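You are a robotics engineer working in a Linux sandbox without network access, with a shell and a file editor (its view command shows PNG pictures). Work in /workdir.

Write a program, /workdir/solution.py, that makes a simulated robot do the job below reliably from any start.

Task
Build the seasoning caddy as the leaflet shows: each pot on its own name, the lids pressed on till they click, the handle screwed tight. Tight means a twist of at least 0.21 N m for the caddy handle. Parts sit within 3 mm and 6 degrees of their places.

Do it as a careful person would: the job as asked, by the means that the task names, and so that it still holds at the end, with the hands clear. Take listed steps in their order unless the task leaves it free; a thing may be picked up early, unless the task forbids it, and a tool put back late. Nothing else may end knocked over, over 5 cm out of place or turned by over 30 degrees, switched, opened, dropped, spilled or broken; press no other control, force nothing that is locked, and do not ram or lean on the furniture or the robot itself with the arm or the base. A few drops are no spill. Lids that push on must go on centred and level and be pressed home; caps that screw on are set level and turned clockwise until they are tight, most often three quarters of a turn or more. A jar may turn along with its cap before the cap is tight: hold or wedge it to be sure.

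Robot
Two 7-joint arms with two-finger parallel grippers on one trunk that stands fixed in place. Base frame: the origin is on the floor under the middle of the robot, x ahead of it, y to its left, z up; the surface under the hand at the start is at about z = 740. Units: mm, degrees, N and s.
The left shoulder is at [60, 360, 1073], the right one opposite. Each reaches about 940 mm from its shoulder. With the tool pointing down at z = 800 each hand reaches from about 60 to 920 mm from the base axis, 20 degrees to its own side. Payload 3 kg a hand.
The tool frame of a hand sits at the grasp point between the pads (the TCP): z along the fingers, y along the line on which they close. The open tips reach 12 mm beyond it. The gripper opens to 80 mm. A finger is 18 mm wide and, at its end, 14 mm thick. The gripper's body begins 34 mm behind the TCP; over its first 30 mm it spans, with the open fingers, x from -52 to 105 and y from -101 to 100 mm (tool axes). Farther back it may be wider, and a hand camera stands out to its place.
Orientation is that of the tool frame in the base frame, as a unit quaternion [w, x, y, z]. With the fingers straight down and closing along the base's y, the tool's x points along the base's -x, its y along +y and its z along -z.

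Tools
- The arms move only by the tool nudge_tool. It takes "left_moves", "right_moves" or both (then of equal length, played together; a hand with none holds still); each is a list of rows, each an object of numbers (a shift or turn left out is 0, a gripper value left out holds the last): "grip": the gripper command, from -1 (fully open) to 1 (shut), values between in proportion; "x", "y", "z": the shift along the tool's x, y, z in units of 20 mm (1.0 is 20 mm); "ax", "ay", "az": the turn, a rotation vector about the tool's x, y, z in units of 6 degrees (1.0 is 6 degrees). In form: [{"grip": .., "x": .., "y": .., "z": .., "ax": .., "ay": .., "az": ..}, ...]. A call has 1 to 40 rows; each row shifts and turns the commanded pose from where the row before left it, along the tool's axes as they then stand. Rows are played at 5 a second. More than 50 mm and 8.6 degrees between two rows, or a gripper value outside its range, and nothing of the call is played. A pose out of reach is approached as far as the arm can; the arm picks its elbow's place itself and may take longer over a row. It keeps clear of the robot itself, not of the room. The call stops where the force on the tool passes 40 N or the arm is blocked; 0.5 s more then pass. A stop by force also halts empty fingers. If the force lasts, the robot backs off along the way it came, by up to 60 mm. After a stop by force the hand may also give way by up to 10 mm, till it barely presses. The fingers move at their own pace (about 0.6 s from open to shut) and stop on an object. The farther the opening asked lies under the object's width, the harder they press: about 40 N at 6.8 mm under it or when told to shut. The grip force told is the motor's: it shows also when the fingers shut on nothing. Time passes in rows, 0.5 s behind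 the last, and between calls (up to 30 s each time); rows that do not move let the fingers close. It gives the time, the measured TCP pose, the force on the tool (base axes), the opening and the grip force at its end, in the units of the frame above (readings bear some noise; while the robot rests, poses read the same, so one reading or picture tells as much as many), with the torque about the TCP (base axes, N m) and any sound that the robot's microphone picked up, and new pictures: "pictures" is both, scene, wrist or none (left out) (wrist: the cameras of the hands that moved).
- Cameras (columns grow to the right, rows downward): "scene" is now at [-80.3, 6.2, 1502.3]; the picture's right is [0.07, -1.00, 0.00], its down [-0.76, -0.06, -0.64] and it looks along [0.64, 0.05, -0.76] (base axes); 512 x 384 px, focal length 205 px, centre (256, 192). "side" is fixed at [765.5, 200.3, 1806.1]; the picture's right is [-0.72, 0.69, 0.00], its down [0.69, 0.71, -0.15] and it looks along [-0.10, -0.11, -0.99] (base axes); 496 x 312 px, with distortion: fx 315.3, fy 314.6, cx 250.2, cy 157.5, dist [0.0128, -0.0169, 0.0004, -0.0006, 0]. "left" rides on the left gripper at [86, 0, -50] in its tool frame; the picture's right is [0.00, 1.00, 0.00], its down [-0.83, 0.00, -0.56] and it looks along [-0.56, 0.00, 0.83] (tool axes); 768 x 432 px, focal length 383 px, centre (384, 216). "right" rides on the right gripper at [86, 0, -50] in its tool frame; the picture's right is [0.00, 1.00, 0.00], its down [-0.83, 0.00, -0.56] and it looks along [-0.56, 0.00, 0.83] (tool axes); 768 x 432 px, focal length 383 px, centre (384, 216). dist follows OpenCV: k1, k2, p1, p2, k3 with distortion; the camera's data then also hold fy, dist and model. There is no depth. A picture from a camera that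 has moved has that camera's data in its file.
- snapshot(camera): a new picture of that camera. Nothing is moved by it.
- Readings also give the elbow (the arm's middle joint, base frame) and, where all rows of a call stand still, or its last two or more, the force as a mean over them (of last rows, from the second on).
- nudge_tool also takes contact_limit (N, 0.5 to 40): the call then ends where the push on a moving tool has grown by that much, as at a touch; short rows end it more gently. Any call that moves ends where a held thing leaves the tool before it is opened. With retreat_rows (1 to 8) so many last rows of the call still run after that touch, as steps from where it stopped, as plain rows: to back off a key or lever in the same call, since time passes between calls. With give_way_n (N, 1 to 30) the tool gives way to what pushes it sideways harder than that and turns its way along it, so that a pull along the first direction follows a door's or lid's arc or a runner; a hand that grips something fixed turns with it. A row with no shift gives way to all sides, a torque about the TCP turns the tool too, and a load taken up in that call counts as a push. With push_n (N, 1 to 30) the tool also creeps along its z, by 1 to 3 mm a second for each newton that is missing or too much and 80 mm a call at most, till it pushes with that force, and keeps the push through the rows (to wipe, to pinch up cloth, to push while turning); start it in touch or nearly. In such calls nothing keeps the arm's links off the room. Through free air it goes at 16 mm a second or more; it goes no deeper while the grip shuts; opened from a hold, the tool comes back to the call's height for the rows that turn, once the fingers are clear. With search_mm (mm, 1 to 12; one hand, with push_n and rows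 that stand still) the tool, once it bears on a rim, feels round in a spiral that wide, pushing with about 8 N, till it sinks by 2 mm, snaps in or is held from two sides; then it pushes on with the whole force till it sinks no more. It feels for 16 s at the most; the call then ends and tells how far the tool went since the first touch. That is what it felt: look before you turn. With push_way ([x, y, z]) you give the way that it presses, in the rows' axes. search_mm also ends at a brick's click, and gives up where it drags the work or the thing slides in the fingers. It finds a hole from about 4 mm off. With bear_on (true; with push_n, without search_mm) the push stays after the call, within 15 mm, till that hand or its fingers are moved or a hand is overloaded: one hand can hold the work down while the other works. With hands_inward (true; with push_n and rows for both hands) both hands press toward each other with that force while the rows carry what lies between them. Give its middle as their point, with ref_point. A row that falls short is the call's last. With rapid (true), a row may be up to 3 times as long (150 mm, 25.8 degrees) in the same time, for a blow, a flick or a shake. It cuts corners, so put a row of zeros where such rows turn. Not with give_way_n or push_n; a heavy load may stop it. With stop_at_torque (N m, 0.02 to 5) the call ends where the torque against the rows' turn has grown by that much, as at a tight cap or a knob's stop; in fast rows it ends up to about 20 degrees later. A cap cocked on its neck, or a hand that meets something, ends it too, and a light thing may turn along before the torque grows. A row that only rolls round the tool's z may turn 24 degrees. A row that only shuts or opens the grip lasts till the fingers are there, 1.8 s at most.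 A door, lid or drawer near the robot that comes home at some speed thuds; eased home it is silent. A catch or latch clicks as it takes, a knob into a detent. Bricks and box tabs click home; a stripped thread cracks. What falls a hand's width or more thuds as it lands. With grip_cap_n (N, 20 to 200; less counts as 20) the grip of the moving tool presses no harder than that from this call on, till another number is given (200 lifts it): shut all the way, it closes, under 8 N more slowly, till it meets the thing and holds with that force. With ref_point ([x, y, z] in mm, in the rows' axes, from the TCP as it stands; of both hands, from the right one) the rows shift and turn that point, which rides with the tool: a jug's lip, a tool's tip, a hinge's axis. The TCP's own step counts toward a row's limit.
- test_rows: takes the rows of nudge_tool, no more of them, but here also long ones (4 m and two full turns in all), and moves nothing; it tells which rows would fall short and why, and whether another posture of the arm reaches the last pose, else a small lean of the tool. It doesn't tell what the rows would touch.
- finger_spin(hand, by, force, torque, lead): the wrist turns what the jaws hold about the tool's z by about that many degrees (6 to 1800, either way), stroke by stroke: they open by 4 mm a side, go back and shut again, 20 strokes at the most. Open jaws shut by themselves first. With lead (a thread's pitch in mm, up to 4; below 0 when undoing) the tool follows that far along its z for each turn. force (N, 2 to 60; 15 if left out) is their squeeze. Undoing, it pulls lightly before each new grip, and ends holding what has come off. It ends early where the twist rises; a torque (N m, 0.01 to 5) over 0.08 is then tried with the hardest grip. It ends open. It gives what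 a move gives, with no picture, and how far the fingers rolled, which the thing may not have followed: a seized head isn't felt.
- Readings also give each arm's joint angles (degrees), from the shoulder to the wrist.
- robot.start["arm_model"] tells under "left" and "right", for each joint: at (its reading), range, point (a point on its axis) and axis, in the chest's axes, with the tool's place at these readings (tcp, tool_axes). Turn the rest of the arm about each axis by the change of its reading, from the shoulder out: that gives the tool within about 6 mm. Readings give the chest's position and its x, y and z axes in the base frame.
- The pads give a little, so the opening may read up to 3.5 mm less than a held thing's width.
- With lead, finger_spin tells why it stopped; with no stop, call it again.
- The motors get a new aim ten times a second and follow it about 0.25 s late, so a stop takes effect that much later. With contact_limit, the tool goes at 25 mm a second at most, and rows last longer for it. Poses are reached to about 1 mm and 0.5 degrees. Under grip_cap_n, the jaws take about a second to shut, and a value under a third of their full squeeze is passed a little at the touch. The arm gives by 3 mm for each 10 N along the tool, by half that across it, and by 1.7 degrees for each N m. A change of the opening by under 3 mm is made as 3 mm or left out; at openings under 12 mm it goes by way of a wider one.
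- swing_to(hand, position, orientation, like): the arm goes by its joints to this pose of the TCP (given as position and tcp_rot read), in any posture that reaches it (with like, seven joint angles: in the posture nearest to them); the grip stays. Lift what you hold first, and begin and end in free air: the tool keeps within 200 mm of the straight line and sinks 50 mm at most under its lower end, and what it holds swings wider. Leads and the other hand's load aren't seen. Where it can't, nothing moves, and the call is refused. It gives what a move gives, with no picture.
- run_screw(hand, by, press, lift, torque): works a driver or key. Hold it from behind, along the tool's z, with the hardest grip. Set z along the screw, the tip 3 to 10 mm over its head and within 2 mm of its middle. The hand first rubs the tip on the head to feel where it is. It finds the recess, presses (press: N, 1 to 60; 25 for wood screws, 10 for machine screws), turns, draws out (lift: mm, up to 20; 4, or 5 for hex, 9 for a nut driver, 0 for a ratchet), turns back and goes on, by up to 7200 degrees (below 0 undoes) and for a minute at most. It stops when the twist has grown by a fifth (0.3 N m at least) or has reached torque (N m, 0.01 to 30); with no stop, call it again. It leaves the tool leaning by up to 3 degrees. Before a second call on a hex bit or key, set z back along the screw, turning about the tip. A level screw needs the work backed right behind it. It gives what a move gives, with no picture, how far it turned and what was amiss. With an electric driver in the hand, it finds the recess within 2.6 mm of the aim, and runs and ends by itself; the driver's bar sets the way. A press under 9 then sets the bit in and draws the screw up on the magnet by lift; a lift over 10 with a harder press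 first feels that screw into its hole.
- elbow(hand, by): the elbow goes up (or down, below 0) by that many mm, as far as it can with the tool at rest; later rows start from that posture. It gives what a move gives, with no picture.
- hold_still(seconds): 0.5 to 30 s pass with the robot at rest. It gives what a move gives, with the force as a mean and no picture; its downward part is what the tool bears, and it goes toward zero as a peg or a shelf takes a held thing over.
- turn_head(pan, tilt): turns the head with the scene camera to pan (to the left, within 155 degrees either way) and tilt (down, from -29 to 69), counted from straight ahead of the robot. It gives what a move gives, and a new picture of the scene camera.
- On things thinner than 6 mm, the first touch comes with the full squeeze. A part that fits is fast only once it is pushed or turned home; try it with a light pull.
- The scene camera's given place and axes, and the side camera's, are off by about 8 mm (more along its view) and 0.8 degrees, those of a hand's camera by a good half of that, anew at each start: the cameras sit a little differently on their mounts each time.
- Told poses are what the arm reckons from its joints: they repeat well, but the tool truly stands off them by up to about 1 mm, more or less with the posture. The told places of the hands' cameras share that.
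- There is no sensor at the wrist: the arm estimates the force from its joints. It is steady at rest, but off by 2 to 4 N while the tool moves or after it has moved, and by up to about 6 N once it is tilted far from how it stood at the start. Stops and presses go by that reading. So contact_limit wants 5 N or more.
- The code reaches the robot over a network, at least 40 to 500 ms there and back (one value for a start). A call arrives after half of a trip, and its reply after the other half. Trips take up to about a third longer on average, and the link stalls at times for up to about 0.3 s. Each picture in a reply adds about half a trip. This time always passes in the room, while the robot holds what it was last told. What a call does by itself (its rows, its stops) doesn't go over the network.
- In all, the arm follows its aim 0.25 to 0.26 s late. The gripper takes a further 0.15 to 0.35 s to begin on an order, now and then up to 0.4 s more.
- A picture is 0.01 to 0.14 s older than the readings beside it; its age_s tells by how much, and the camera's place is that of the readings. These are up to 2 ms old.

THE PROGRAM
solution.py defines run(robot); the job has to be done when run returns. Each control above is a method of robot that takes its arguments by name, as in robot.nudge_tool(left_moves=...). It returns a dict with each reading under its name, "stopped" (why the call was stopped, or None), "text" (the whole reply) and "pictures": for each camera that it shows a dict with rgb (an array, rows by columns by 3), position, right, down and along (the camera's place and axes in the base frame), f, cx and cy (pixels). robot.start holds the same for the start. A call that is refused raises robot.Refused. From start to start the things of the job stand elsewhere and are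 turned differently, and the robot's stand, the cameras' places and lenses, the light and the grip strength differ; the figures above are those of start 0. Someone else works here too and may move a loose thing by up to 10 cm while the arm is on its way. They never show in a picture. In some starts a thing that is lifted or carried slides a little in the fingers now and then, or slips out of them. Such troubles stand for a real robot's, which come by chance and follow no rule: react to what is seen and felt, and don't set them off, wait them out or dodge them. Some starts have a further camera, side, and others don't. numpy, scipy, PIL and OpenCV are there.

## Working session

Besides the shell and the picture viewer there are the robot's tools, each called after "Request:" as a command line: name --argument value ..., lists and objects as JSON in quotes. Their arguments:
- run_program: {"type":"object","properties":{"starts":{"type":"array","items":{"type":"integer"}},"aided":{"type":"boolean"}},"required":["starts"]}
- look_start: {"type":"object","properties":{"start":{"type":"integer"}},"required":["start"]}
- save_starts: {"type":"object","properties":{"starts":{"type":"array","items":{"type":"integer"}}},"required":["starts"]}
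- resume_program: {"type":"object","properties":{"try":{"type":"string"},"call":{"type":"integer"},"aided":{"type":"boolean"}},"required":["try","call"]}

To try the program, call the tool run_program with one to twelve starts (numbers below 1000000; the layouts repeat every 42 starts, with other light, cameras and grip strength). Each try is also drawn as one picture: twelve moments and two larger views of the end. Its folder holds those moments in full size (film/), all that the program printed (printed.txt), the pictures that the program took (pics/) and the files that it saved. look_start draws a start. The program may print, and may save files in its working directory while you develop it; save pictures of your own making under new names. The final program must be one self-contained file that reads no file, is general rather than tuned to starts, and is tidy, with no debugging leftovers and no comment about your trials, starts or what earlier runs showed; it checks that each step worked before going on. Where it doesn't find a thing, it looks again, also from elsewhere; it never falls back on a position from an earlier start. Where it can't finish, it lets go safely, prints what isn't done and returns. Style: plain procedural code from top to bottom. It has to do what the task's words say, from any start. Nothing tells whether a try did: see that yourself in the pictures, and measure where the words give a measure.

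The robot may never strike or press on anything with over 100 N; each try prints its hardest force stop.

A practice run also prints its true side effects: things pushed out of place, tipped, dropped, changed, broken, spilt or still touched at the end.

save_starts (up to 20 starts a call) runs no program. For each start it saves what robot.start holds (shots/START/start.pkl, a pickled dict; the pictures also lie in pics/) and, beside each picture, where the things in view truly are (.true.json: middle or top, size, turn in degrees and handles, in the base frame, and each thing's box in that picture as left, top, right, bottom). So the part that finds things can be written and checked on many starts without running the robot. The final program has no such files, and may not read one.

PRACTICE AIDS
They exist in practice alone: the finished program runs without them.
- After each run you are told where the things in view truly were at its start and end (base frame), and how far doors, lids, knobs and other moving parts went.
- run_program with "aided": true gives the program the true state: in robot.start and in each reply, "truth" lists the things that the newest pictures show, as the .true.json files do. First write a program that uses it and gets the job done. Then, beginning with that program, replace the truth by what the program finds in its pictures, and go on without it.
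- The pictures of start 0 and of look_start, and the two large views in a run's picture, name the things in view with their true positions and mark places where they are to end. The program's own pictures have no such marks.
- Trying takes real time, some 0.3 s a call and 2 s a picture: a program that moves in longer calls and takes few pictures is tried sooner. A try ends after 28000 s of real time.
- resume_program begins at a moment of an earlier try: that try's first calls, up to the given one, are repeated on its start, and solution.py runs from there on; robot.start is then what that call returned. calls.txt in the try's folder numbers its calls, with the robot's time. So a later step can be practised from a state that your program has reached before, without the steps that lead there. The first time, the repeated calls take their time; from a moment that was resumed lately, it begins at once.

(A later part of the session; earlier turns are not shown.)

```bash
cd /workdir; cat runs/043_start161/trace.txt | tail -80; cat runs/043_start161/printed.txt | tail -30
```

```text
   798      . r 1  {'hand': 'right'} [ 364.5 -334.7 1075. ] F [1.9, -2.0, -2.7] M -0.13 gap 79.9 0.0  
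   798   < swing right = None
   800     . l 1 -1.0  [ 400.3  399.9 1075.1] F [-3.3, -0.3, 1.7] M -0.09 gap 79.9 0.1  
   804      . l 1  {'hand': 'left'} [ 405.1   65.8 1075.5] F [-1.3, -0.1, -0.8] M -0.09 gap 79.9 0.1  
   804   < swing left = None
   806      . l 1  {'hand': 'left'} [ 625.4   85.3 1075.5] F [-1.9, -1.7, 0.6] M -0.17 gap 79.9 0.0  
   806   < swing left = None
   809      . l 1  {'hand': 'left'} [ 620.2  354.  1074.9] F [-2.4, -0.9, 1.9] M -0.02 gap 79.9 0.1  
   809   < swing left = None
   812      . l 1  {'hand': 'left'} [ 365.3  334.3 1074.5] F [-0.4, -1.0, 1.2] M -0.06 gap 79.9 0.1  
   812   < swing left = None
   812   measure  plate #97 q0.97 step [ 0.  -0.1 -0.   0.   0.   0. ] at [695.9  33.3 777.5] tilt 0.0 truth-est [ 0.1 -0.3 -0.5] tilt 0
   812   < find_lid {} = (0.81 <[ 950. -190.  740.] y0.0 t0.0>)
   812   measure  lid 3 #97 q0.78 step [ 3.2  0.8 -0.2 -0.  -0.   0. ] at [ 953.2 -189.2  753.8] tilt 0.0 truth-est [ 0.8 -0.8  0.2] tilt 0
   812   < find_lying_handle {} = (0.98 <[ 816.4 -291.   752. ] y105.0 t87.7>)
   812   < find_standing_handle {} = (0.59 <[667.5 605.  740. ] y0.0 t0.0>)
   812   measure  handle #97 q0.79 step [ 1.6 -5.3  0.8 -3.5 -0.2  0. ] at [ 802.7 -233.5  753. ] tilt 87.5 truth-est [-0.7  0.5  1. ] tilt 88
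   812  < survey = None
   812  > fit_part lid 3
   812   < tick_off lid 3 = False
   812   > pass_on lid 3 ()
   812   < pass_on = False
   812  < fit_part = False
   812  > survey
   827     . l 1 -1.0  [ 365.4  334.3 1074.5] F [-0.1, -0.9, 1.2] M -0.06 gap 79.9 0.0  
   830      . l 1  {'hand': 'left'} [ 439.9   30.9 1074.9] F [-3.3, -1.1, 1.2] M -0.15 gap 79.9 0.0  
   830   < swing left = None
   833      . l 1  {'hand': 'left'} [ 660.1   49.9 1074.8] F [-2.8, -0.9, -0.9] M 0.01 gap 79.9 0.0  
   833   < swing left = None
   835      . l 1  {'hand': 'left'} [ 654.7  321.  1075.8] F [-2.1, -0.3, 0.5] M -0.02 gap 79.9 0.1  
   835   < swing left = None
   838      . l 1  {'hand': 'left'} [ 399.1  300.  1074.9] F [-2.2, 0.8, 1.4] M 0.05 gap 79.9 0.0  
   838   < swing left = None
   839     . r 1 -1.0  [ 400.2 -400.6 1074.6] F [1.9, 1.3, -0.2] M -0.08 gap 79.9 0.1  
   843      . r 1  {'hand': 'right'} [ 439.8  -30.8 1075.7] F [0.8, -1.5, -1.0] M -0.19 gap 79.9 0.1  
   843   < swing right = None
   846      . r 1  {'hand': 'right'} [ 659.3  -49.9 1075.2] F [0.7, -1.0, 1.7] M -0.15 gap 79.9 0.0  
   846   < swing right = None
   849      . r 1  {'hand': 'right'} [ 654.3 -320.7 1075.4] F [2.1, 1.1, -0.5] M -0.1 gap 79.9 0.0  
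   849   < swing right = None
   851      . r 1  {'hand': 'right'} [ 399.6 -300.1 1075.1] F [2.5, -2.1, -0.4] M -0.19 gap 79.9 0.1  
   851   < swing right = None
   851   measure  plate #105 q0.95 step [ 0.1 -0.  -0.   0.   0.   0. ] at [695.9  33.3 777.5] tilt 0.0 truth-est [ 0.1 -0.3 -0.5] tilt 0
   851   < find_lid {} = (0.79 <[ 952.5 -190.   740. ] y0.0 t0.0>)
   851   measure  lid 3 #105 q0.81 step [ 0.8  0.7 -0.2 -0.  -0.   0. ] at [ 953.3 -189.3  753.8] tilt 0.0 truth-est [ 0.7 -0.7  0.2] tilt 0
   851   < find_lying_handle {} = (0.96 <[ 816.4 -291.   752. ] y105.0 t87.7>)
   851   < find_standing_handle {} = (0.46 <[690. -70. 740.] y0.0 t0.0>)
   851   measure  handle #105 q0.77 step [ 1.8 -6.1  0.6 -3.9 -0.2  0. ] at [ 803.2 -233.5  752.8] tilt 87.5 truth-est [-1.2  0.5  1.2] tilt 88
   851  < survey = None
   851  > fit_part lid 3
   851   < tick_off lid 3 = False
   851   > pass_on lid 3 ()
   851   < pass_on = False
   851  < fit_part = False
   851  > survey
   865     . r 1 -1.0  [ 399.6 -300.  1075.2] F [1.5, -1.0, 0.9] M -0.16 gap 79.9 0.1  
   867      . r 1  {'hand': 'right'} [ 460.6  -90.8 1075. ] F [0.5, -1.6, -0.3] M -0.09 gap 79.9 0.1  
   867   < swing right = None
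   870      . r 1  {'hand': 'right'} [ 680.3 -110.5 1074.8] F [1.0, -1.2, 1.7] M 0.0 gap 79.9 0.1  
   870   < swing right = None
   872      . r 1  {'hand': 'right'} [ 675.2 -379.1 1074.4] F [2.3, -0.7, -0.2] M -0.03 gap 79.9 0.0  
   872   < swing right = None
   876      . r 1  {'hand': 'right'} [ 420.4 -359.9 1074.8] F [2.3, -1.1, -0.5] M -0.15 gap 79.9 0.1  
   876   < swing right = None
   877     . l 1 -1.0  [ 401.   400.2 1075.3] F [-0.2, -2.4, 3.4] M -0.01 gap 79.9 0.2  
   880      . l 1  {'hand': 'left'} [ 459.7   89.3 1074.8] F [-2.4, -0.2, 2.5] M -0.2 gap 79.9 0.1  
   880   < swing left = None
   883      . l 1  {'hand': 'left'} [ 680.5  109.9 1074.6] F [-1.9, -0.7, 1.9] M -0.16 gap 79.9 0.1  
   883   < swing left = None
   886      . l 1  {'hand': 'left'} [ 675.7  378.1 1074.7] F [-2.5, -1.2, 1.0] M -0.01 gap 79.9 0.0  
   886   < swing left = None
   890      . l 1  {'hand': 'left'} [ 419.6  359.5 1074.5] F [-2.9, -0.6, 2.3] M -0.09 gap 79.9 0.1  
   890   < swing left = None
   890   measure  plate #113 q0.96 step [-0.1  0.1 -0.   0.  -0.  -0. ] at [696.   33.4 777.5] tilt 0.0 truth-est [ 0.  -0.4 -0.5] tilt 0
   890   < find_lid {} = (0.79 <[ 952.5 -192.5  740. ] y0.0 t0.0>)
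   890   measure  lid 3 #113 q0.81 step [ 1.1  3.5 -0.3 -0.  -0.   0. ] at [ 953.6 -189.   753.7] tilt 0.0 truth-est [ 0.4 -1.   0.3] tilt 0
   890   < find_lying_handle {} = (0.97 <[ 816.4 -291.   752. ] y105.0 t87.7>)
   890   < find_standing_handle {} = (0.63 <[715.  627.5 740. ] y0.0 t0.0>)
   890   measure  handle #113 q0.81 step [ 1.6 -5.9  0.7 -3.8 -0.   0. ] at [ 803.  -233.4  752.8] tilt 87.7 truth-est [-1.   0.4  1.2] tilt 88
   890  < survey = None
Not done: lid 3, handle
cpu 171 views 121 time 896.0 done 8 elbow 239 surveys 10
```

```bash
cd /workdir; cat dev/p3_motion.py
```

```text
# ---------------------------------------------------------------- moving

PALM, FINGERS = skin(SOLIDS["palm"]), skin(finger_solids(2))
SWING_HEIGHT = 1000.0
PARK = np.array([400.0, 400, 1075])  # where the left hand waits, and mirrored the right one
NO_WAY = "no way"


def command(control, **arguments):
    reply = getattr(link["robot"], control)(**arguments)
    link["readings"] = reply
    heard = str(reply.get("heard", ""))
    link["clicks"] += "snap" in heard or "click" in heard
    return reply


def reading(hand, name):
    return link["readings"][f"{hand}_{name}"]


def tool(hand):
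    w, x, y, z = reading(hand, "tcp_rot")
    frame = pose(reading(hand, "position"))
    frame[:3, :3] = Rotation.from_quat([x, y, z, w]).as_matrix()
    return frame


def from_shoulder(hand, frame):
    """From the arm's shoulder to where the tool's axis meets the wrist."""
    return frame[..., :3, 3] - 207 * frame[..., :3, 2] - SHOULDER[hand]


def posture(hand, frames):
    """The posture with the elbow straight up for a tool pose, or for each of several."""
    line, along, side = from_shoulder(hand, frames), frames[..., :3, 2], SIDE[hand]
    forearm = line
    for _ in range(5):
        offset = unit(forearm - dot(forearm, along)[..., None] * along)
        wrist = line - 88 * offset
        reach = np.linalg.norm(wrist, axis=-1)
        slope = np.arccos(np.clip((reach ** 2 + 47600) / (786 * reach), -1, 1))[..., None] + 0.21
        across = unit(np.cross((0, 0, 1), wrist))
        forearm = np.cos(slope) * unit(wrist) + np.sin(slope) * np.cross(across, unit(wrist))
    outward, below = np.cross(across, (0, 0, 1)), np.cross(across, forearm)
    upper_arm = wrist - 384 * forearm + 82.5 * below
    shoulder = angle(upper_arm[..., 2], dot(upper_arm, outward)) - 14.6
    elbow = angle(dot(forearm, outward), -forearm[..., 2]) + 90 - shoulder
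    roll = -angle(dot(along, below), dot(along, across)) * side
    bend = np.degrees(np.arccos(dot(forearm, along)))
    twist = angle(-dot(offset, frames[..., :3, 0]), -dot(offset, frames[..., :3, 1])) * side
    joints = [-heading(wrist) * side, shoulder, 0, elbow, roll, bend, (twist + 225) % 360 - 225]
    return Posture(joints, reach, SHOULDER[hand] + upper_arm)


def wall_room(hand, point):
    """How far a point is from the table's edge on this hand's side, beyond which a wall may be."""
    wall = things.get(hand + " wall")
    return 150.0 if wall is None else SIDE[hand] * (wall[1, 3] - np.asarray(point)[..., 1]) - 100


def coordinates(hand, frame):
    """x, y, z, yaw, pitch, roll of a tool pose, the yaw counted within the wrist's range."""
    upright = Rotation.from_matrix(frame[:3, :3] @ np.diag([-1.0, 1, -1]))
    yaw, pitch, roll = upright.as_euler("ZYX", degrees=True)
    middle = heading(from_shoulder(hand, frame)) - 45 * SIDE[hand]
    return np.r_[frame[:3, 3], (yaw - middle + 180) % 360 - 180 + middle, -pitch, roll]


def path(hand, start, goal, stride, turn):
    """Tool poses from start to goal, about stride mm and turn degrees apart. The line bends
    toward the shoulder where the arm would not reach."""
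    first, last = coordinates(hand, start), coordinates(hand, goal)
    change = last - first
    count = int(max(np.linalg.norm(change[:3]) / stride, np.linalg.norm(change[3:]) / turn)) + 1
    poses = [tool_pose(place[:3], *place[3:]) for place in np.linspace(first, last, count + 1)]
    reaches = posture(hand, np.array(poses)).reach
    excess = (reaches - max(708, reaches[0], reaches[-1])).clip(0)
    return [shifted(frame, *(-by * unit(from_shoulder(hand, frame)[:2])))
            for frame, by in zip(poses, excess)]


def play(hand, poses, **limits):
    """Take the steps between these poses, from wherever the tool has been told to be."""
    steps = [step_between(*pair) / (20, 20, 20, 6, 6, 6) for pair in zip(poses, poses[1:])]
    rows = [dict(zip(("x", "y", "z", "ax", "ay", "az"), step.tolist())) for step in steps]
    return command("nudge_tool", **{hand + "_moves": rows}, **limits)["stopped"]


def move(hand, goal, stride=32.0, turn=7.5, **limits):
    """Take the tool straight to a pose. Gives the reason if it was stopped on the way."""
    poses = path(hand, arms[hand]["aim"], goal, stride, turn)
    for first in range(0, len(poses) - 1, 40):
        leg = poses[first:first + 41]
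        stopped = play(hand, leg, **limits)
        miss = step_between(leg[-1], tool(hand))
        if stopped or abs(miss).max() > 8:
            arms[hand]["aim"] = tool(hand)
            return stopped or NO_WAY
    arms[hand]["aim"] = goal @ small_step(miss * (0.4 if np.linalg.norm(miss[:3]) < 2 else 1))
    return None


def move_exactly(hand, goal):
    for _ in range(3):
        move(hand, goal, 20)
        miss = step_between(goal, tool(hand))
        if np.linalg.norm(miss[:3]) < 0.35 and np.linalg.norm(miss[3:]) < 0.15:
            break


def rise(hand, by, stride=15.0):
    move(hand, shifted(arms[hand]["aim"], z=by), stride)


def set_fingers(hand, opening, **limits):
    command("nudge_tool", **{hand + "_moves": [{"grip": 1 - opening / 40}]}, **limits)


def swing(hand, goal):
    """Go through free air by the joints, into the posture with the elbow up. Gives the reason
    if the arm was stopped or found no way."""
    x, y, z, w = Rotation.from_matrix(goal[:3, :3]).as_quat()
    try:
        reply = command("swing_to", hand=hand, position=goal[:3, 3].tolist(), orientation=[w, x, y, z],
                        like=np.array(posture(hand, goal).joints).tolist())
    except link["robot"].Refused:
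        return NO_WAY
    arms[hand]["aim"] = tool(hand)
    return reply["stopped"]


def unwind(hand, toward):
    """Swing to a pose with the fingers down in which all joints are far from their ends."""
    line = unit(toward[:2, 3] - SHOULDER[hand][:2])
    x, y = SHOULDER[hand][:2] + 500 * line
    return swing(hand, tool_pose((x, y, PARK[2]), heading(line) - 45 * SIDE[hand]))


def move_in_legs(hand, goal):
    """A long move. Under rows the elbow strays sideways, so near a wall it is set upright again
    after each short leg."""
    for _ in range(30):
        room = max(60, wall_room(hand, reading(hand, "elbow")))
        legs = path(hand, arms[hand]["aim"], goal, 0.7 * room, room / 5)
        stopped = move(hand, legs[1], 25 if arms[hand]["held"] else 32)
        upright = wall_room(hand, posture(hand, tool(hand)).elbow)
        if wall_room(hand, reading(hand, "elbow")) < min(150, upright - 25):
            command("elbow", hand=hand, by=100)
        if stopped or len(legs) == 2:
            break
    return stopped


def hand_points(opening, held=None):
    """Surface points of the hand, and of a part that it holds, in the tool frame."""
    points = [PALM, FINGERS + np.sign(FINGERS) * (0, opening / 2 - 1, 0)]
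    if held:
        points.append(transform(held.pose, skin(SOLIDS[kind(held.name)])))
    return np.vstack(points)


def others(*names):
    return {name: frame for name, frame in things.items() if name not in names}


def at_height(frame, z):
    return shifted(frame, z=z - frame[2, 3])


def pass_over(hand, goal):
    """Go up, across and down to a pose, just high enough to clear everything."""
    arm = arms[hand]
    points = hand_points(reading(hand, "finger_gap"), arm["held"])
    scene = others("left wall", "right wall", arm["held"] and arm["held"].name)
    start = arm["aim"]
    swept = np.vstack([transform(at_height(frame, 0), points)
                       for frame in path(hand, start, goal, 25, 12)])
    spare = 10 if arm["held"] else 0  # what is held may slide down
    height = max(start[2, 3], goal[2, 3], TABLE + 80 + spare - swept[:, 2].min())
    while height < 1120 and distance(swept + (0, 0, height - spare), scene).min() < 9:
        height += 5
    for waypoint in (at_height(start, height), at_height(goal, height), goal):
        if abs(step_between(arm["aim"], waypoint)).max() > 1.5 and move_in_legs(hand, waypoint):
            return False
    return True


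def go_to(hand, goal):
    """Reach a pose. Long ways go by the joints, but for those of a part that is held upright."""
    start = arms[hand]["aim"]
    change = coordinates(hand, goal) - coordinates(hand, start)
    far = np.linalg.norm(change[:2]) > 120 or np.linalg.norm(change[3:]) > 90
    steep = max(lean(start), lean(goal)) > 45
    if (steep and (far or abs(change[4]) > 25)) or (far and not arms[hand]["held"]):
        high = [at_height(frame, max(frame[2, 3], SWING_HEIGHT)) for frame in (start, goal)]
        if start[2, 3] < SWING_HEIGHT and move_in_legs(hand, high[0]):
            return False
        stopped = swing(hand, high[1])
        if stopped == NO_WAY:
            stopped = unwind(hand, goal) or swing(hand, high[1])
        if stopped and (steep or stopped != NO_WAY):
            return False
    return pass_over(hand, goal)


def park(hand):
    if not arms[hand]["parked"]:
        arms[hand]["parked"] = go_to(hand, tool_pose(PARK * (1, SIDE[hand], 1), 0, -10))


def travel(hand, goal):
    """Go to a pose with the other arm out of the way. False if something stopped the arm."""
    park(OTHER[hand])
    arms[hand]["parked"] = False
    return go_to(hand, goal)


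def look(hand):
    picture = link["robot"].snapshot(camera=hand)["pictures"][hand]
    return make_view(hand, picture, tool(hand), reading(hand, "finger_gap"))


# ---------------------------------------------------------------- planning

# The pitches at which a part is gripped to be fitted, stood up, and moved as it lies.
PITCHES = {"plate": (0, 6, 12, 18, 27, 36), "pot": (0, 10, 20, 30, 42), "lid": (0, 10, 20, 30, 37, 53),
           "handle": (0, 6, 12)}
STAND_UP, LYING = (66, 78), (66, 78, 90, 102, 114)


def grasp(grip, spin, pitch):
    """The tool's pose in the frame of a part that it holds."""
    across = pose(yaw=spin) @ tool_pose((-grip.aside, 0, grip.height), 0, pitch)
    return across @ pose((0, 0, -grip.short), 90 * grip.endwise)


def above_table(frame, opening):
    """The tool pose, raised if the finger tips would be under the table's top."""
    tips = np.array([[x, side * (opening / 2 + 12), 12] for x in (-8, 8) for side in (1, -1)])
    return shifted(frame, z=max(0.0, TABLE - transform(frame, tips)[:, 2].min()))


def posture_cost(hand, frames):
    """How awkward each of some tool poses is for an arm; infinite if it is out of its range."""
    (*_, roll, bend, twist), reach, elbow = posture(hand, frames)
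    leans, room, wound = lean(frames), wall_room(hand, elbow), abs(twist + 45)
    # A nearly straight wrist drives the elbow out only if the tool leans and the arm is folded.
    bend = np.where(((leans < 4) & (bend > 2)) | ((reach > 680) & (bend > 10)), bend.clip(25), bend)
    tips_and_wrists = np.array([frames[:, :2, 3] - back * frames[:, :2, 2] for back in (0, 207)])
    from_parked = np.linalg.norm(tips_and_wrists - PARK[:2] * (1, -SIDE[hand]), axis=2).min(0)
    in_range = ((240 < reach) & (reach < 716) & (abs(roll) < 115) & (20 < bend) & (bend < 150)
                & (wound < 146) & (room > 80) & (leans < 80) & (from_parked > 240)
                & (frames[:, 1, 3] * SIDE[hand] > -240))
    cost = (leans / 2 + leans.clip(0, 40) ** 2 / 60 + (reach - 670).clip(0) ** 2 / 60
            + (40 - bend).clip(0) ** 2 / 20 + (abs(twist) + abs(roll)) / 30
            + (wound - 100).clip(0) * (600 - reach).clip(0) / 100 + np.maximum(130 - room, 0) ** 2 / 40)
    return np.where(in_range, cost, np.inf)


def hand_places(hand, name, frame, grip, pitch, opening, scene):
    """The best places at which the hand has room on a part at a pose."""
    if name == "plate":
        spins = range(0 if grip.aside else 45, 360, 90)
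    elif lying(frame):
        spins = heading(frame[2, :2]) + np.add.outer((0, 180), (-24, -12, 0, 12, 24)).ravel()
    else:
        spins = heading(frame[:3, 3] - SHOULDER[hand]) - heading(frame[:2, 0]) + np.arange(0, 360, 15)
    poses = np.array([above_table(frame @ grasp(grip, spin, pitch), opening) for spin in spins])
    costs = posture_cost(hand, poses)
    scene = {other: place for other, place in scene.items() if other != name and (
        kind(other) in ("wall", "leaflet") or np.linalg.norm((place - frame)[:2, 3]) < 380)}
    points, places = hand_points(opening), []
    if name == "plate":
        points = points[points[:, 2] < 1]  # the tips go into the wells only as far as they can
    for cost, spin, goal in sorted(zip(costs, spins, poses)):
        if cost == np.inf or sum(place.cost <= cost for place in places) >= 2:
            break
        placed = transform(goal, points)
        palm = placed[:len(PALM)]
        room = min(distance(placed, scene).min(), palm[:, 2].min() - TABLE - 14)
        if room < 1.5 or distance(palm, {name: frame}).min() < 1:
            continue
        rows, columns = np.rint((placed[placed[:, 2] < TABLE + 15, :2] - MAP[0, 0]) / CELL).T
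        wood = map_coordinates(layer("wood", 12), [rows, columns], order=0).max(initial=0.45)
        askew = abs(goal[2, 1]) if lying(frame) else 0
        misses = np.array([abs(step_between(miss, goal)) for miss in arms[hand]["missed"]]).reshape(-1, 6)
        cost += max(0, 12 - room) ** 2 / 4 + 120 * (wood - 0.45) + 60 * askew
        cost += 15 * ((misses.max(1) < 10).sum() + (misses[:, :3].max(1) < 20).sum())
        cost += grip.short + grip.aside / 2
        places.append(Place(cost, spin, coordinates(hand, goal)[3], lean(goal)))
    return sorted(places)[:2]


def picks(name, pitches, scene):
    """Hand, grip, pitch and the best places for every way of taking a part where it is."""
    signed = {sign * pitch for pitch in pitches for sign in (1, -1)}
    for hand, grip, pitch in product(SIDE, GRIPS[shape(name, things[name])], signed):
        if abs(pitch) == 90 if grip.endwise else abs(pitch) >= 3 * grip.short:
            places = hand_places(hand, name, things[name], grip, pitch, grip.opening, scene)
            if places:
                yield hand, grip, pitch, places


def carries(name, targets, pitches):
    """Ways to carry a part to one of some places, cheapest first; the first place is the best."""
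    if name == "plate" and things[name][2, 3] < TABLE + 12:
        pitches = [0]  # a plate that lies flat on something is held by the very tips of the fingers
    ways = []
    for hand, grip, pitch, places in picks(name, pitches, things):
        for rank, target in enumerate(targets):
            drops = hand_places(hand, name, target, grip, pitch, grip.width + 10, things)
            for start, end in product(places, drops):
                sweep = abs(start.yaw - end.yaw) * min(start.lean, end.lean) / 100
                ways.append(Way(rank + start.cost + end.cost + sweep, hand, grip, pitch,
                                start.spin, target, end.spin))
    return sorted(ways, key=lambda way: way.cost)


def cheapest(ways):
    return min((way.cost for way in ways), default=np.inf)


def ways_to_seat(name):
    return [] if lying(things[name]) else carries(name, [seat(name)], PITCHES[kind(name)])


def free_spots(name, size):
    """Some places on the bare table with this much room around them, the handiest first."""
    bare = (layer("table", 3) + layer("red", 3) > 0.6).astype(np.uint8)
    room = cv2.distanceTransform(bare, cv2.DIST_L2, 5)[::8, ::8].ravel() * CELL
    spots = MAP[::8, ::8].reshape(-1, 2)
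    points = np.c_[spots, np.full(len(spots), TABLE + 3)]
    room = np.minimum(room, distance(points, others(name))) - size
    from_caddy = np.linalg.norm(spots - things["base"][:2, 3], axis=1)
    detour = from_caddy + np.linalg.norm(spots - things[name][:2, 3], axis=1)
    cost = (detour / 4 + abs(spots[:, 0] - 540) / 2 + abs(spots[:, 1]) / 3
            + 2 * (50 - room).clip(0) + 2 * (190 + size - from_caddy).clip(0))
    chosen = []
    for index in np.argsort(cost):
        if room[index] > 10 and all(np.linalg.norm(spots[index] - spot) > 70 for spot in chosen):
            chosen.append(spots[index])
            if len(chosen) == 10:
                break
    return [pose((*spot, TABLE)) for spot in chosen]


def ways_to_lay_down(name):
    """Carries that leave a lying part lying, with its top toward the robot."""
    resting = pose((-58, 0, 12), pitch=-87.7) if name == "handle" else pose((-35, 0, 27), pitch=-90)
    targets = [spot @ pose(yaw=yaw) @ resting for spot in free_spots(name, 75) for yaw in (135, 225)]
    return carries(name, targets, LYING)


def ways_to_pass_on(name, limit):
    """Carries to a place on the table from where a part gets to its seat at less than some cost."""
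    size = {"plate": 120, "pot": 45, "lid": 35, "handle": 35}[kind(name)]
    source, targets = things[name], []
    for spot in free_spots(name, size):
        things[name] = spot
        if cheapest(ways_to_seat(name)) < limit:
            targets.append(spot)
    things[name] = source
    if not lying(source):
        return carries(name, targets, PITCHES[kind(name)])
    upright, flat = carries(name, targets, STAND_UP), ways_to_lay_down(name)
    return upright if cheapest(upright) < cheapest(flat) + 110 else flat
```

```bash
cd /workdir; cat dev/p4_steps.py
```

```text
# ---------------------------------------------------------------- looking around

FOUND = 0.68  # the least score of a pattern that counts


def seat(name):
    return things["base"] @ pose(SEATS[name])


def at_seat(name, frame):
    """Is this pose that of the part's seat, as nearly as the pictures can tell?"""
    miss = step_between(seat(name), frame)
    slack = 2 if name == "plate" else 6
    return np.linalg.norm(miss[:2]) < 5 and abs(miss[2]) < slack and tilt(frame) < slack


def leeway(name, frame):
    """How far the shifts and turns of a part that has been found may be off."""
    if name == "plate":
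        return 10, 10, 12, 20, 20, 6
    if lying(frame):
        return (0.5, 8, 8, 6, 0.05, 0.01) if name in POTS else (4, 8, 8, 4, 5, 0.01)
    return (8, 8, 6, 10, 10, 2) if frame[2, 3] > TABLE + 30 else (8, 8, 0.3, 0.05, 0.05, 0.01)


def move_caddy(base):
    change = base @ np.linalg.inv(things["base"])
    for name in done | {"base"}:
        things[name] = change @ things[name]


def photograph_table(variant):
    """Pictures of the whole table from both hands; each variant takes them from other places."""
    dx, dy = ((0, 0), (-55, -25), (-20, -60))[variant % 3]
    seen.update(views=[], layers={}, count=seen.get("count", 0) + 1)
    for hand in sorted(SIDE, key=lambda hand: arms[hand]["parked"]):
        set_fingers(hand, 80)
        for x, y, pitch in ((460, 90, -8), (680, 110, 0), (675, 380, 0), (420, 360, -6)):
            travel(hand, tool_pose((x + dx, (y + dy) * SIDE[hand], 1075), 0, pitch))
            seen["views"].append(look(hand))


def guesses(name):
    """Scores and poses at which the survey may show a part, the likeliest first."""
    if name == "plate":
        yield find_plate(things)
    elif name == "handle":
        yield max(find_lying_handle(others("plate")), find_standing_handle(things),
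                  key=lambda match: match[0])
    else:
        yield from [find_lid(things)] if name in LIDS else find_standing_pot(name, things)
    step = next(step for step in STEPS if not done.issuperset(step))
    if name in step:
        yield from (find_in_seat(name, seat(part)) for part in step if part not in done)
    if name == "plate":
        yield from find_fallen_plate(others("base"), things["base"])
    elif name in POTS:
        yield from find_lying_pot(name, things)


def find_parts():
    """Find the parts that are not yet done. An outline has to bear out each doubtful guess."""
    missing = [name for name in PARTS if name not in done]
    for name in missing:
        things.pop(name, None)
    for name in missing:
        for rank, (score, frame) in enumerate(guesses(name)):
            if score < FOUND:
                continue
            fitted, quality = measure(name, frame, seen["views"], things, leeway(name, frame))
            if quality > {"lying pot": 0.65, "lid": 0.45}.get(shape(name, frame), 0.55):
                frame = fitted
            elif rank or score < 0.85 or name in POTS:
                continue
            if distance(transform(frame, np.array([0, 0, 6])), others(*done)) > -4:
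                things[name] = frame
                break


def survey():
    photograph_table(seen["count"])
    former = things["base"]
    if not locate_caddy(seen["views"]):
        move_caddy((find_caddy(former) if "plate" in done else find_base())[1])
        if not locate_caddy(seen["views"]):
            move_caddy(former)
    find_parts()


def calibrate(hand):
    """Learn how the camera sits on the hand from pictures of the base taken all around."""
    shoulder = SHOULDER[hand][:2]
    line = things["base"][:2, 3] - shoulder
    span = np.linalg.norm(line)
    sightings = []
    for reach, z, turn in ((min(span - 110, 680), 930, 0), (min(span, 730), 905, 80),
                           (min(span, 730), 905, 0), (min(span, 730), 905, -80)):
        travel(hand, tool_pose((*(shoulder + line / span * reach), z), heading(line) + turn))
        view = look(hand)
        frame, quality = measure("base", things["base"], [view], things, (8, 8, 8, 2, 2, 4), 16)
        if quality > 0.7:
            sightings.append((view["told"], np.linalg.inv(camera_pose(view)) @ frame))
    if len(sightings) < 3:
        return False

    def base_at(values):
        return things["base"] @ pose((values[6], values[7], 0), values[8])

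    def residuals(values):
        misses = [step_between(base_at(values), told @ small_step(values[:6]) @ sighting)
                  for told, sighting in sightings]
        return np.r_[values[:6] / (20, 20, 20, 2, 2, 2), (np.array(misses) * (1, 1, 1, 2, 2, 3)).ravel()]

    fit = least_squares(residuals, np.zeros(9))
    if abs(fit.fun[6:]).max() > 2:
        return False
    arms[hand]["correction"] = small_step(fit.x[:6])
    things["base"] = base_at(fit.x)
    return True


def get_bearings():
    """Find the base, the leaflet and the walls, calibrate both cameras, find the parts."""
    waiting = ["right", "left"]
    for variant in range(4):
        photograph_table(variant)
        find_walls()
        score, frame = find_leaflet()
        if score > 0.6:
            things["leaflet"] = frame
        score, frame = find_base()
        if score > 0.55:
            things["base"] = frame
            waiting = [hand for hand in waiting if not calibrate(hand)]
        if not waiting:
            seen["layers"].clear()
            find_parts()
            return True
    return False


def locate_caddy(views):
    """Measure the caddy anew. False if it isn't within a few mm of where it was."""
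    name = "plate" if "plate" in done else "base"
    frame, quality = measure(name, things[name], views, things, (8, 8, 0.05, 0.02, 0.02, 4))
    if quality > 0.5:
        x, y, *_, yaw = step_between(things[name], frame)
        move_caddy(things["base"] @ pose((x, y, 0), yaw))
    return quality > 0.5


# ---------------------------------------------------------------- picking and setting down

def holding(hand):
    held = arms[hand]["held"]
    return bool(held) and abs(reading(hand, "finger_gap") - held.width) < 4


def locate(hand, name, hold):
    """Measure a part from above its grasp. False if it isn't where it was."""
    for _ in range(3):
        frame = things[name] @ hold
        lowest = transform(frame, hand_points(reading(hand, "finger_gap")))[:, 2].min()
        over = shifted(frame, z=max(125 if name == "plate" else 75, TABLE + 82 - lowest))
        if not travel(hand, over):
            return False
        views = [look(hand)]
        if lying(things[name]):
            sideways = over[:3, 1] * -np.sign(over[:3, 1] @ from_shoulder(hand, over))
            travel(hand, shifted(over, *(sideways * 70 + (0, 0, 10))))
            views.append(look(hand))
        frame, quality = measure(name, things[name], views, things, leeway(name, things[name]))
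        if quality < 0.55:
            return False
        moved = np.linalg.norm(frame[:3, 3] - things[name][:3, 3])
        things[name] = frame
        if moved < 12:
            return travel(hand, at_height(frame @ hold, over[2, 3]))
    return False


def take_hold(name, way):
    """Come down on a part, feeling for anything in the way, and shut the fingers on it."""
    hand, grip, spin = way.hand, way.grip, way.pick_spin
    if name != "plate":
        things[name], spin = things[name] @ pose(yaw=spin), 0
    hold = grasp(grip, spin, way.pitch)
    set_fingers(hand, grip.opening, grip_cap_n=200)
    arms[hand]["missed"].append(things[name] @ hold)
    if not locate(hand, name, hold):
        return False
    wanted = things[name] @ hold
    goal = above_table(wanted, grip.opening)
    to_table = goal[2, 3] > wanted[2, 3]
    move_exactly(hand, at_height(goal, arms[hand]["aim"][2, 3]))
    touched = move(hand, shifted(goal, z=10), 5, contact_limit=7)
    if not touched:
        touched = move(hand, shifted(goal, z=-2.5 * to_table), 1.2, contact_limit=5)
    if touched:
        rise(hand, 1)
    short = tool(hand)[2, 3] - wanted[2, 3]
    if short < 12.5 and (name == "plate" or tool(hand)[2, 3] - goal[2, 3] < 7):
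        set_fingers(hand, 0)
        in_hand = np.linalg.inv(shifted(wanted, z=short)) @ things[name]
        arms[hand]["held"] = Held(name, in_hand, grip.width, spin)
    if holding(hand):
        arms[hand]["missed"].pop()
    else:
        let_go(hand, grip.opening)
    return holding(hand)


def measure_held(hand, view):
    """See how the part sits in the fingers now: it may have slid down in them. Of a pot, only
    a short arc of the rim shows."""
    held = arms[hand]["held"]
    former = view["tool"] @ held.pose
    spread = {"plate": (3, 3, 3, 3, 3, 1), "pot": (0.01, 1, 2, 0.01, 0.01, 0.01),
              "lid": (2, 1, 1, 0.02, 0.15, 0.01), "handle": (2, 1, 0.4, 0.4, 4, 0.01)}
    fits = []
    for drop in (0, 4, 8, 12):
        frame, quality = measure(held.name, shifted(former, z=-drop), [view], {},
                                 spread[kind(held.name)], 4)
        if quality > (0.55 if held.name in POTS else 0.4):
            aside = np.linalg.norm((frame - former)[:2, 3])
            fits.append((quality - 0.04 * aside - 0.012 * drop, frame))
    if fits:
        frame = max(fits, key=lambda fit: fit[0])[1]
        arms[hand]["held"] = held._replace(pose=np.linalg.inv(view["tool"]) @ frame)


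def pick(name, way):
    if not take_hold(name, way):
        return False
    rise(way.hand, 25, 5)
    if not holding(way.hand):
        let_go(way.hand, way.grip.opening)
    elif not lying(things[name]):
        measure_held(way.hand, look(way.hand))
    return holding(way.hand)


def let_go(hand, opening):
    """Open the fingers and draw back upward."""
    arms[hand]["held"] = None
    set_fingers(hand, opening)
    rise(hand, 45, 8)


def tool_for(hand, place, spin):
    """Tool pose that puts the held part at a place, with the hand turned by spin on it."""
    held = arms[hand]["held"]
    return place @ pose(yaw=spin - held.spin) @ np.linalg.inv(held.pose)


def lower(hand, goal, start, spare):
    """Feel the way down from start mm over a pose to spare mm under it; gives the height left."""
    move_exactly(hand, shifted(goal, z=start))
    move(hand, shifted(goal, z=-spare), 2, contact_limit=6)
    return tool(hand)[2, 3] - goal[2, 3]


def release_gently(hand):
    """Lower what the hand holds till it bears on something, and let it go there."""
    def touch_down():
        aim = arms[hand]["aim"]
        lowest = transform(aim, hand_points(held.width, held))[:, 2].min()
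        return move(hand, shifted(aim, z=TABLE - lowest - 8), 2.5, contact_limit=6)

    held = arms[hand]["held"]
    if holding(hand):
        if touch_down() == NO_WAY:
            unwind(hand, things[held.name])
            touch_down()
        rise(hand, 1)
        set_fingers(hand, held.width + 4)
        things[held.name] = tool(hand) @ held.pose
    let_go(hand, 80 if held is None else min(80, max(held.width + 16, 50 * (held.name == "handle"))))


def set_down(hand, places):
    """Put the held part on the table, at the first (place, spin) that the arm gets to."""
    name, _, width, _ = arms[hand]["held"]
    for place, spin in places:
        above = shifted(above_table(tool_for(hand, place, spin), width), z=18)
        if holding(hand) and travel(hand, above) and holding(hand):
            move_exactly(hand, above)
            release_gently(hand)
            things[name] = place
            return True
    release_gently(hand)
    return False


def pass_on(name, ways):
    """Bring a part to another place on the table, or else back to where it was."""
    if not ways or not pick(name, ways[0]):
        return False
    hand = ways[0].hand
    alike = [(way.target, way.drop_spin) for way in ways if way[1:5] == ways[0][1:5]]
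    return set_down(hand, alike[:5] + [(things[name], arms[hand]["held"].spin)])


# ---------------------------------------------------------------- assembling

# Per part: height over its seat of the look before, height where feeling starts, height under
# which it has gone in, and the distance between tries.
ENTRY = {"plate": (85, 24, 6.0, 1.1), "pot": (92, 50, 21.0, 1.8), "lid": (60, 22, 5.5, 1.4),
         "handle": (80, 28, 8.0, 1.4)}
TIGHT = 0.21  # N m
HANDLE_LENGTH = 117


def take_aim(hand, name, spin):
    """From above the caddy, see the held part and its seat together. Gives the tool's goal."""
    over = shifted(tool_for(hand, seat(name), spin), z=ENTRY[kind(name)][0])
    if not (travel(hand, over) and holding(hand)):
        return None
    view = look(hand)
    measure_held(hand, view)
    things[name] = view["tool"] @ arms[hand]["held"].pose
    if not locate_caddy([view]):
        return None
    place = seat(name)
    if name in LIDS:
        pot = POTS[LIDS.index(name)]
        rim, quality = measure(pot, seat(pot), [view], things, (0.6, 0.6, 0.3, 0.05, 0.05, 0.01), 1.5)
        if quality > 0.6:
            place[:2, 3] = rim[:2, 3]
    return tool_for(hand, place, spin)


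def insert(hand, name, spin):
    """Lower the held part into its seat, trying round the aim where it meets a rim. A lid is
    in only when it has clicked."""
    _, start, inside, spacing = ENTRY[kind(name)]
    clicks = link["clicks"]
    for radius, bearings in ((0, [0]), (1, [0, 120, 240]), (0, [0]), (1, [60, 180, 300]),
                             (2, [30, 150, 270]), (2, [90, 210, 330])):
        goal = take_aim(hand, name, spin)
        if goal is None:
            return False
        move(hand, at_height(goal, arms[hand]["aim"][2, 3]))
        for bearing in bearings:
            trial = shifted(goal, *(pose(yaw=bearing)[:2, 0] * radius * spacing))
            left = lower(hand, trial, start, 0.5 if name == "handle" else 3)
            if not holding(hand):
                return False
            if left < inside and (name not in LIDS or press_home(hand, clicks)):
                return True
    return False


def step_down(hand, by):
    """A small step of the commanded pose, which may lie inside what the tool presses on."""
    return play(hand, [shifted(arms[hand]["aim"], z=-z) for z in np.linspace(0, by, 4)])


def press_home(hand, clicks):
    """Press a lid step by step till it clicks, then take the pressure off."""
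    for _ in range(18):
        if link["clicks"] > clicks or reading(hand, "contact_force")[2] > 37 or step_down(hand, 1.5):
            break
    for _ in range(4):
        push = reading(hand, "contact_force")[2]
        if push > 6:
            step_down(hand, 0.33 * (2 - push))
    arms[hand]["aim"] = tool(hand)
    return link["clicks"] > clicks


def turn_knob(hand, knob, pitch, yaws, squeeze):
    """Go to the first yaw, squeeze if told to, and turn on. Gives the moment at each further yaw.

    The knob draws the fingers round its true axis, and its given place is corrected by that.
    """
    poses = [tool_pose(knob, yaw, pitch) for yaw in yaws]
    set_fingers(hand, 44)
    move(hand, poses[0], turn=8.4)
    move_exactly(hand, poses[0])
    if squeeze:
        set_fingers(hand, 0, grip_cap_n=squeeze)
    first, moments = tool(hand), []
    for start, goal in zip(poses, poses[1:]):
        play(hand, path(hand, start, goal, 30, 6))
        moments.append(reading(hand, "moment")[2])
    arms[hand]["aim"] = tool(hand)
    if squeeze:
        knob[:2] = (first + tool(hand))[:2, 3] / 2
    return moments


def feel_twist(hand, knob, pitch, ahead, squeeze):
    """The twist that the handle bears. Single moments are too noisy, so this is the mean over
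    small steps with the fingers shut, less that with the fingers open."""
    yaws = ahead + np.arange(30, -25, -3)
    idle, loaded = (np.mean(turn_knob(hand, knob, pitch, yaws, force)[5:]) for force in (0, squeeze))
    return loaded - idle


def feel_top(hand, knob, pitch, ahead):
    """The height of the knob's top, by touching it with shut fingers."""
    set_fingers(hand, 44)
    move(hand, tool_pose(knob + (0, 0, 40), ahead, pitch), 10)
    set_fingers(hand, 0)
    lower(hand, tool_pose(knob + (0, 0, 20), ahead, pitch), 16, 0)
    top = transform(tool(hand), np.array([[-8, 0, 12], [8, 0, 12]]))[:, 2].min()
    move(hand, tool_pose(knob + (0, 0, 40), ahead, pitch), 10)
    return top


def screw_tight(hand):
    """Run the handle down its four turns of thread and tighten it; it must then sit on the plate.

    The fingers' squeeze limits the twist: they slip at about 0.01 N m for each newton.
    """
    knob = transform(seat("handle"), np.array([0, 0, GRIPS["handle"][0].height + 2]))
    ahead = heading(from_shoulder(hand, tool(hand)))
    pitch = min(PITCHES["handle"], key=lambda pitch: posture_cost(
        hand, np.array([tool_pose(knob, ahead + yaw, pitch) for yaw in (-35, 35)])).max())
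    sweep = 35 if pitch else 85
    twist = 0.0
    for angle, squeeze in ((1460, 34), (170, 40), (340, 40), (340, 40), (340, 40)):
        for _ in range(0, angle, 2 * sweep):
            turn_knob(hand, knob, pitch, (ahead + sweep, ahead - sweep), 24)
            if not holding(hand):
                return False
        twist = feel_twist(hand, knob, pitch, ahead, squeeze)
        if twist > TIGHT + 0.03:
            break
    else:
        return False
    if feel_top(hand, knob, pitch, ahead) < seat("handle")[2, 3] + HANDLE_LENGTH + 2.2:
        return True
    for _ in range(0, 500, 2 * sweep):  # it has jammed on the way down: free it for another go
        turn_knob(hand, knob, pitch, (ahead - sweep, ahead + sweep), 200)
    return False


def finish(hand, name):
    """Make the held part fast in its seat, let it go and look at it."""
    if name in LIDS or (name == "handle" and screw_tight(hand)):
        fast.add(name)
    elif name != "handle":
        rise(hand, 1)
    let_go(hand, arms[hand]["held"].width + 11)
    rise(hand, 50 if name == "plate" else 30)
    view, things[name] = look(hand), seat(name)
    if name != "plate":
        locate_caddy([view])
    spread = (5, 5, 5, 3, 3, 2) if name == "plate" else (3, 3, 2, 0.3, 0.3, 0.01)
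    things[name], quality = measure(name, seat(name), [view], things, spread, 4)
    return quality > 0.45 and tick_off(name)


def tick_off(name):
    """Count a part as done if it was seen in its seat and, where it has to be, is fast."""
    if name in things and at_seat(name, things[name]) and name in ["plate", *POTS, *fast]:
        things[name] = seat(name)
        done.add(name)
    return name in done


def fit_part(name):
    """One go at putting a part in its seat. False if the table has to be looked over again."""
    if name not in things or tick_off(name):
        return name in done
    ways = ways_to_seat(name)
    detours = ways_to_pass_on(name, cheapest(ways) - 70) if cheapest(ways) > 110 else []
    if detours or not ways:
        return pass_on(name, detours)
    way = ways[0]
    if name == "handle" and at_seat(name, things[name]):
        return take_hold(name, way) and finish(way.hand, name)
    if not pick(name, way):
        return False
    source, spin = things[name], arms[way.hand]["held"].spin
    if insert(way.hand, name, way.drop_spin):
        return finish(way.hand, name)
    if holding(way.hand):
        arms[way.hand]["missed"].append(source @ grasp(way.grip, spin, way.pitch))
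        set_down(way.hand, [(source, spin)])
    else:
        let_go(way.hand, way.grip.opening)
    return False


def in_the_way(name):
    """Does this loose part rest on the plate, or lie where the full caddy would hinder the hand?"""
    if name == "plate" or np.linalg.norm((things[name] - things["base"])[:2, 3]) > 320:
        crowded = False
    else:
        full = {"seated " + part: seat(part) for part in PARTS[:-1]}
        pitches = LYING if lying(things[name]) else PITCHES[kind(name)]
        now, later = (min((places[0].cost for *_, places in picks(name, pitches, scene)), default=np.inf)
                      for scene in (things, {**things, **full}))
        crowded = later > max(45, now + 25)
    if crowded or name != "handle" or "plate" not in set(things) - done:
        return crowded
    axis = transform(things["handle"], np.c_[np.zeros((20, 2)), np.linspace(0, HANDLE_LENGTH, 20)])
    axis[:, 2] = things["plate"][2, 3] + 2
    return distance(axis, {"plate": things["plate"]}).min() < 8


def clear_the_way(step):
    """Move aside the parts of later steps that are in the way. False if one of them was lost."""
    for name in PARTS[PARTS.index(step[-1]) + 1:]:
        if name in things and in_the_way(name):
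            ways = ways_to_lay_down(name) if lying(things[name]) else ways_to_pass_on(name, 110)
            if ways and not pass_on(name, ways):
                return False
    return True


def take_handiest_lid(name):
    """The lids are all alike: give this name to the loose one that is the easiest to bring
    over, or to one that lies on the caddy."""
    def cost(lid):
        if things[lid][2, 3] > TABLE + 30:
            return np.linalg.norm((things[lid] - seat(name))[:2, 3]) - 1e3
        return cheapest(carries(lid, [seat(name)], PITCHES["lid"]))

    loose = [lid for lid in LIDS if lid in things and lid not in done]
    if loose:
        best = min(loose, key=cost)
        frame, former = things.pop(best), things.pop(name, None)
        things[name] = frame
        if former is not None:
            things[best] = former


def work_on(name, step):
    """Up to three goes at a part, with a new look at the table after each that fails."""
    for _ in range(3):
        if name in LIDS:
            take_handiest_lid(name)
        if not (clear_the_way(step) and fit_part(name)):
            survey()
        if name in done:
            return


def assemble():
    for step in STEPS:
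        if "handle" in step:
            survey()
        for name in sorted(step, key=lambda name: -seat(name)[0, 3]) * 3:
            if name not in done:
                work_on(name, step)
        if not done.issuperset(step):
            return


def run(robot):
    for record in (arms, things, done, fast, seen):
        record.clear()
    link.update(robot=robot, readings=robot.start, clicks=0)
    for hand in SIDE:
        arms[hand] = {"aim": tool(hand), "correction": np.eye(4), "held": None, "parked": False,
                      "missed": []}
    try:
        if get_bearings():
            assemble()
    except robot.Refused as refusal:
        print("The robot refused a call:", refusal)
    for hand in SIDE:
        if arms[hand]["held"]:
            release_gently(hand)
        park(hand)
    missing = [name for name in PARTS if name not in done]
    print("Not done: " + ", ".join(missing) if missing else "The caddy is built.")
```

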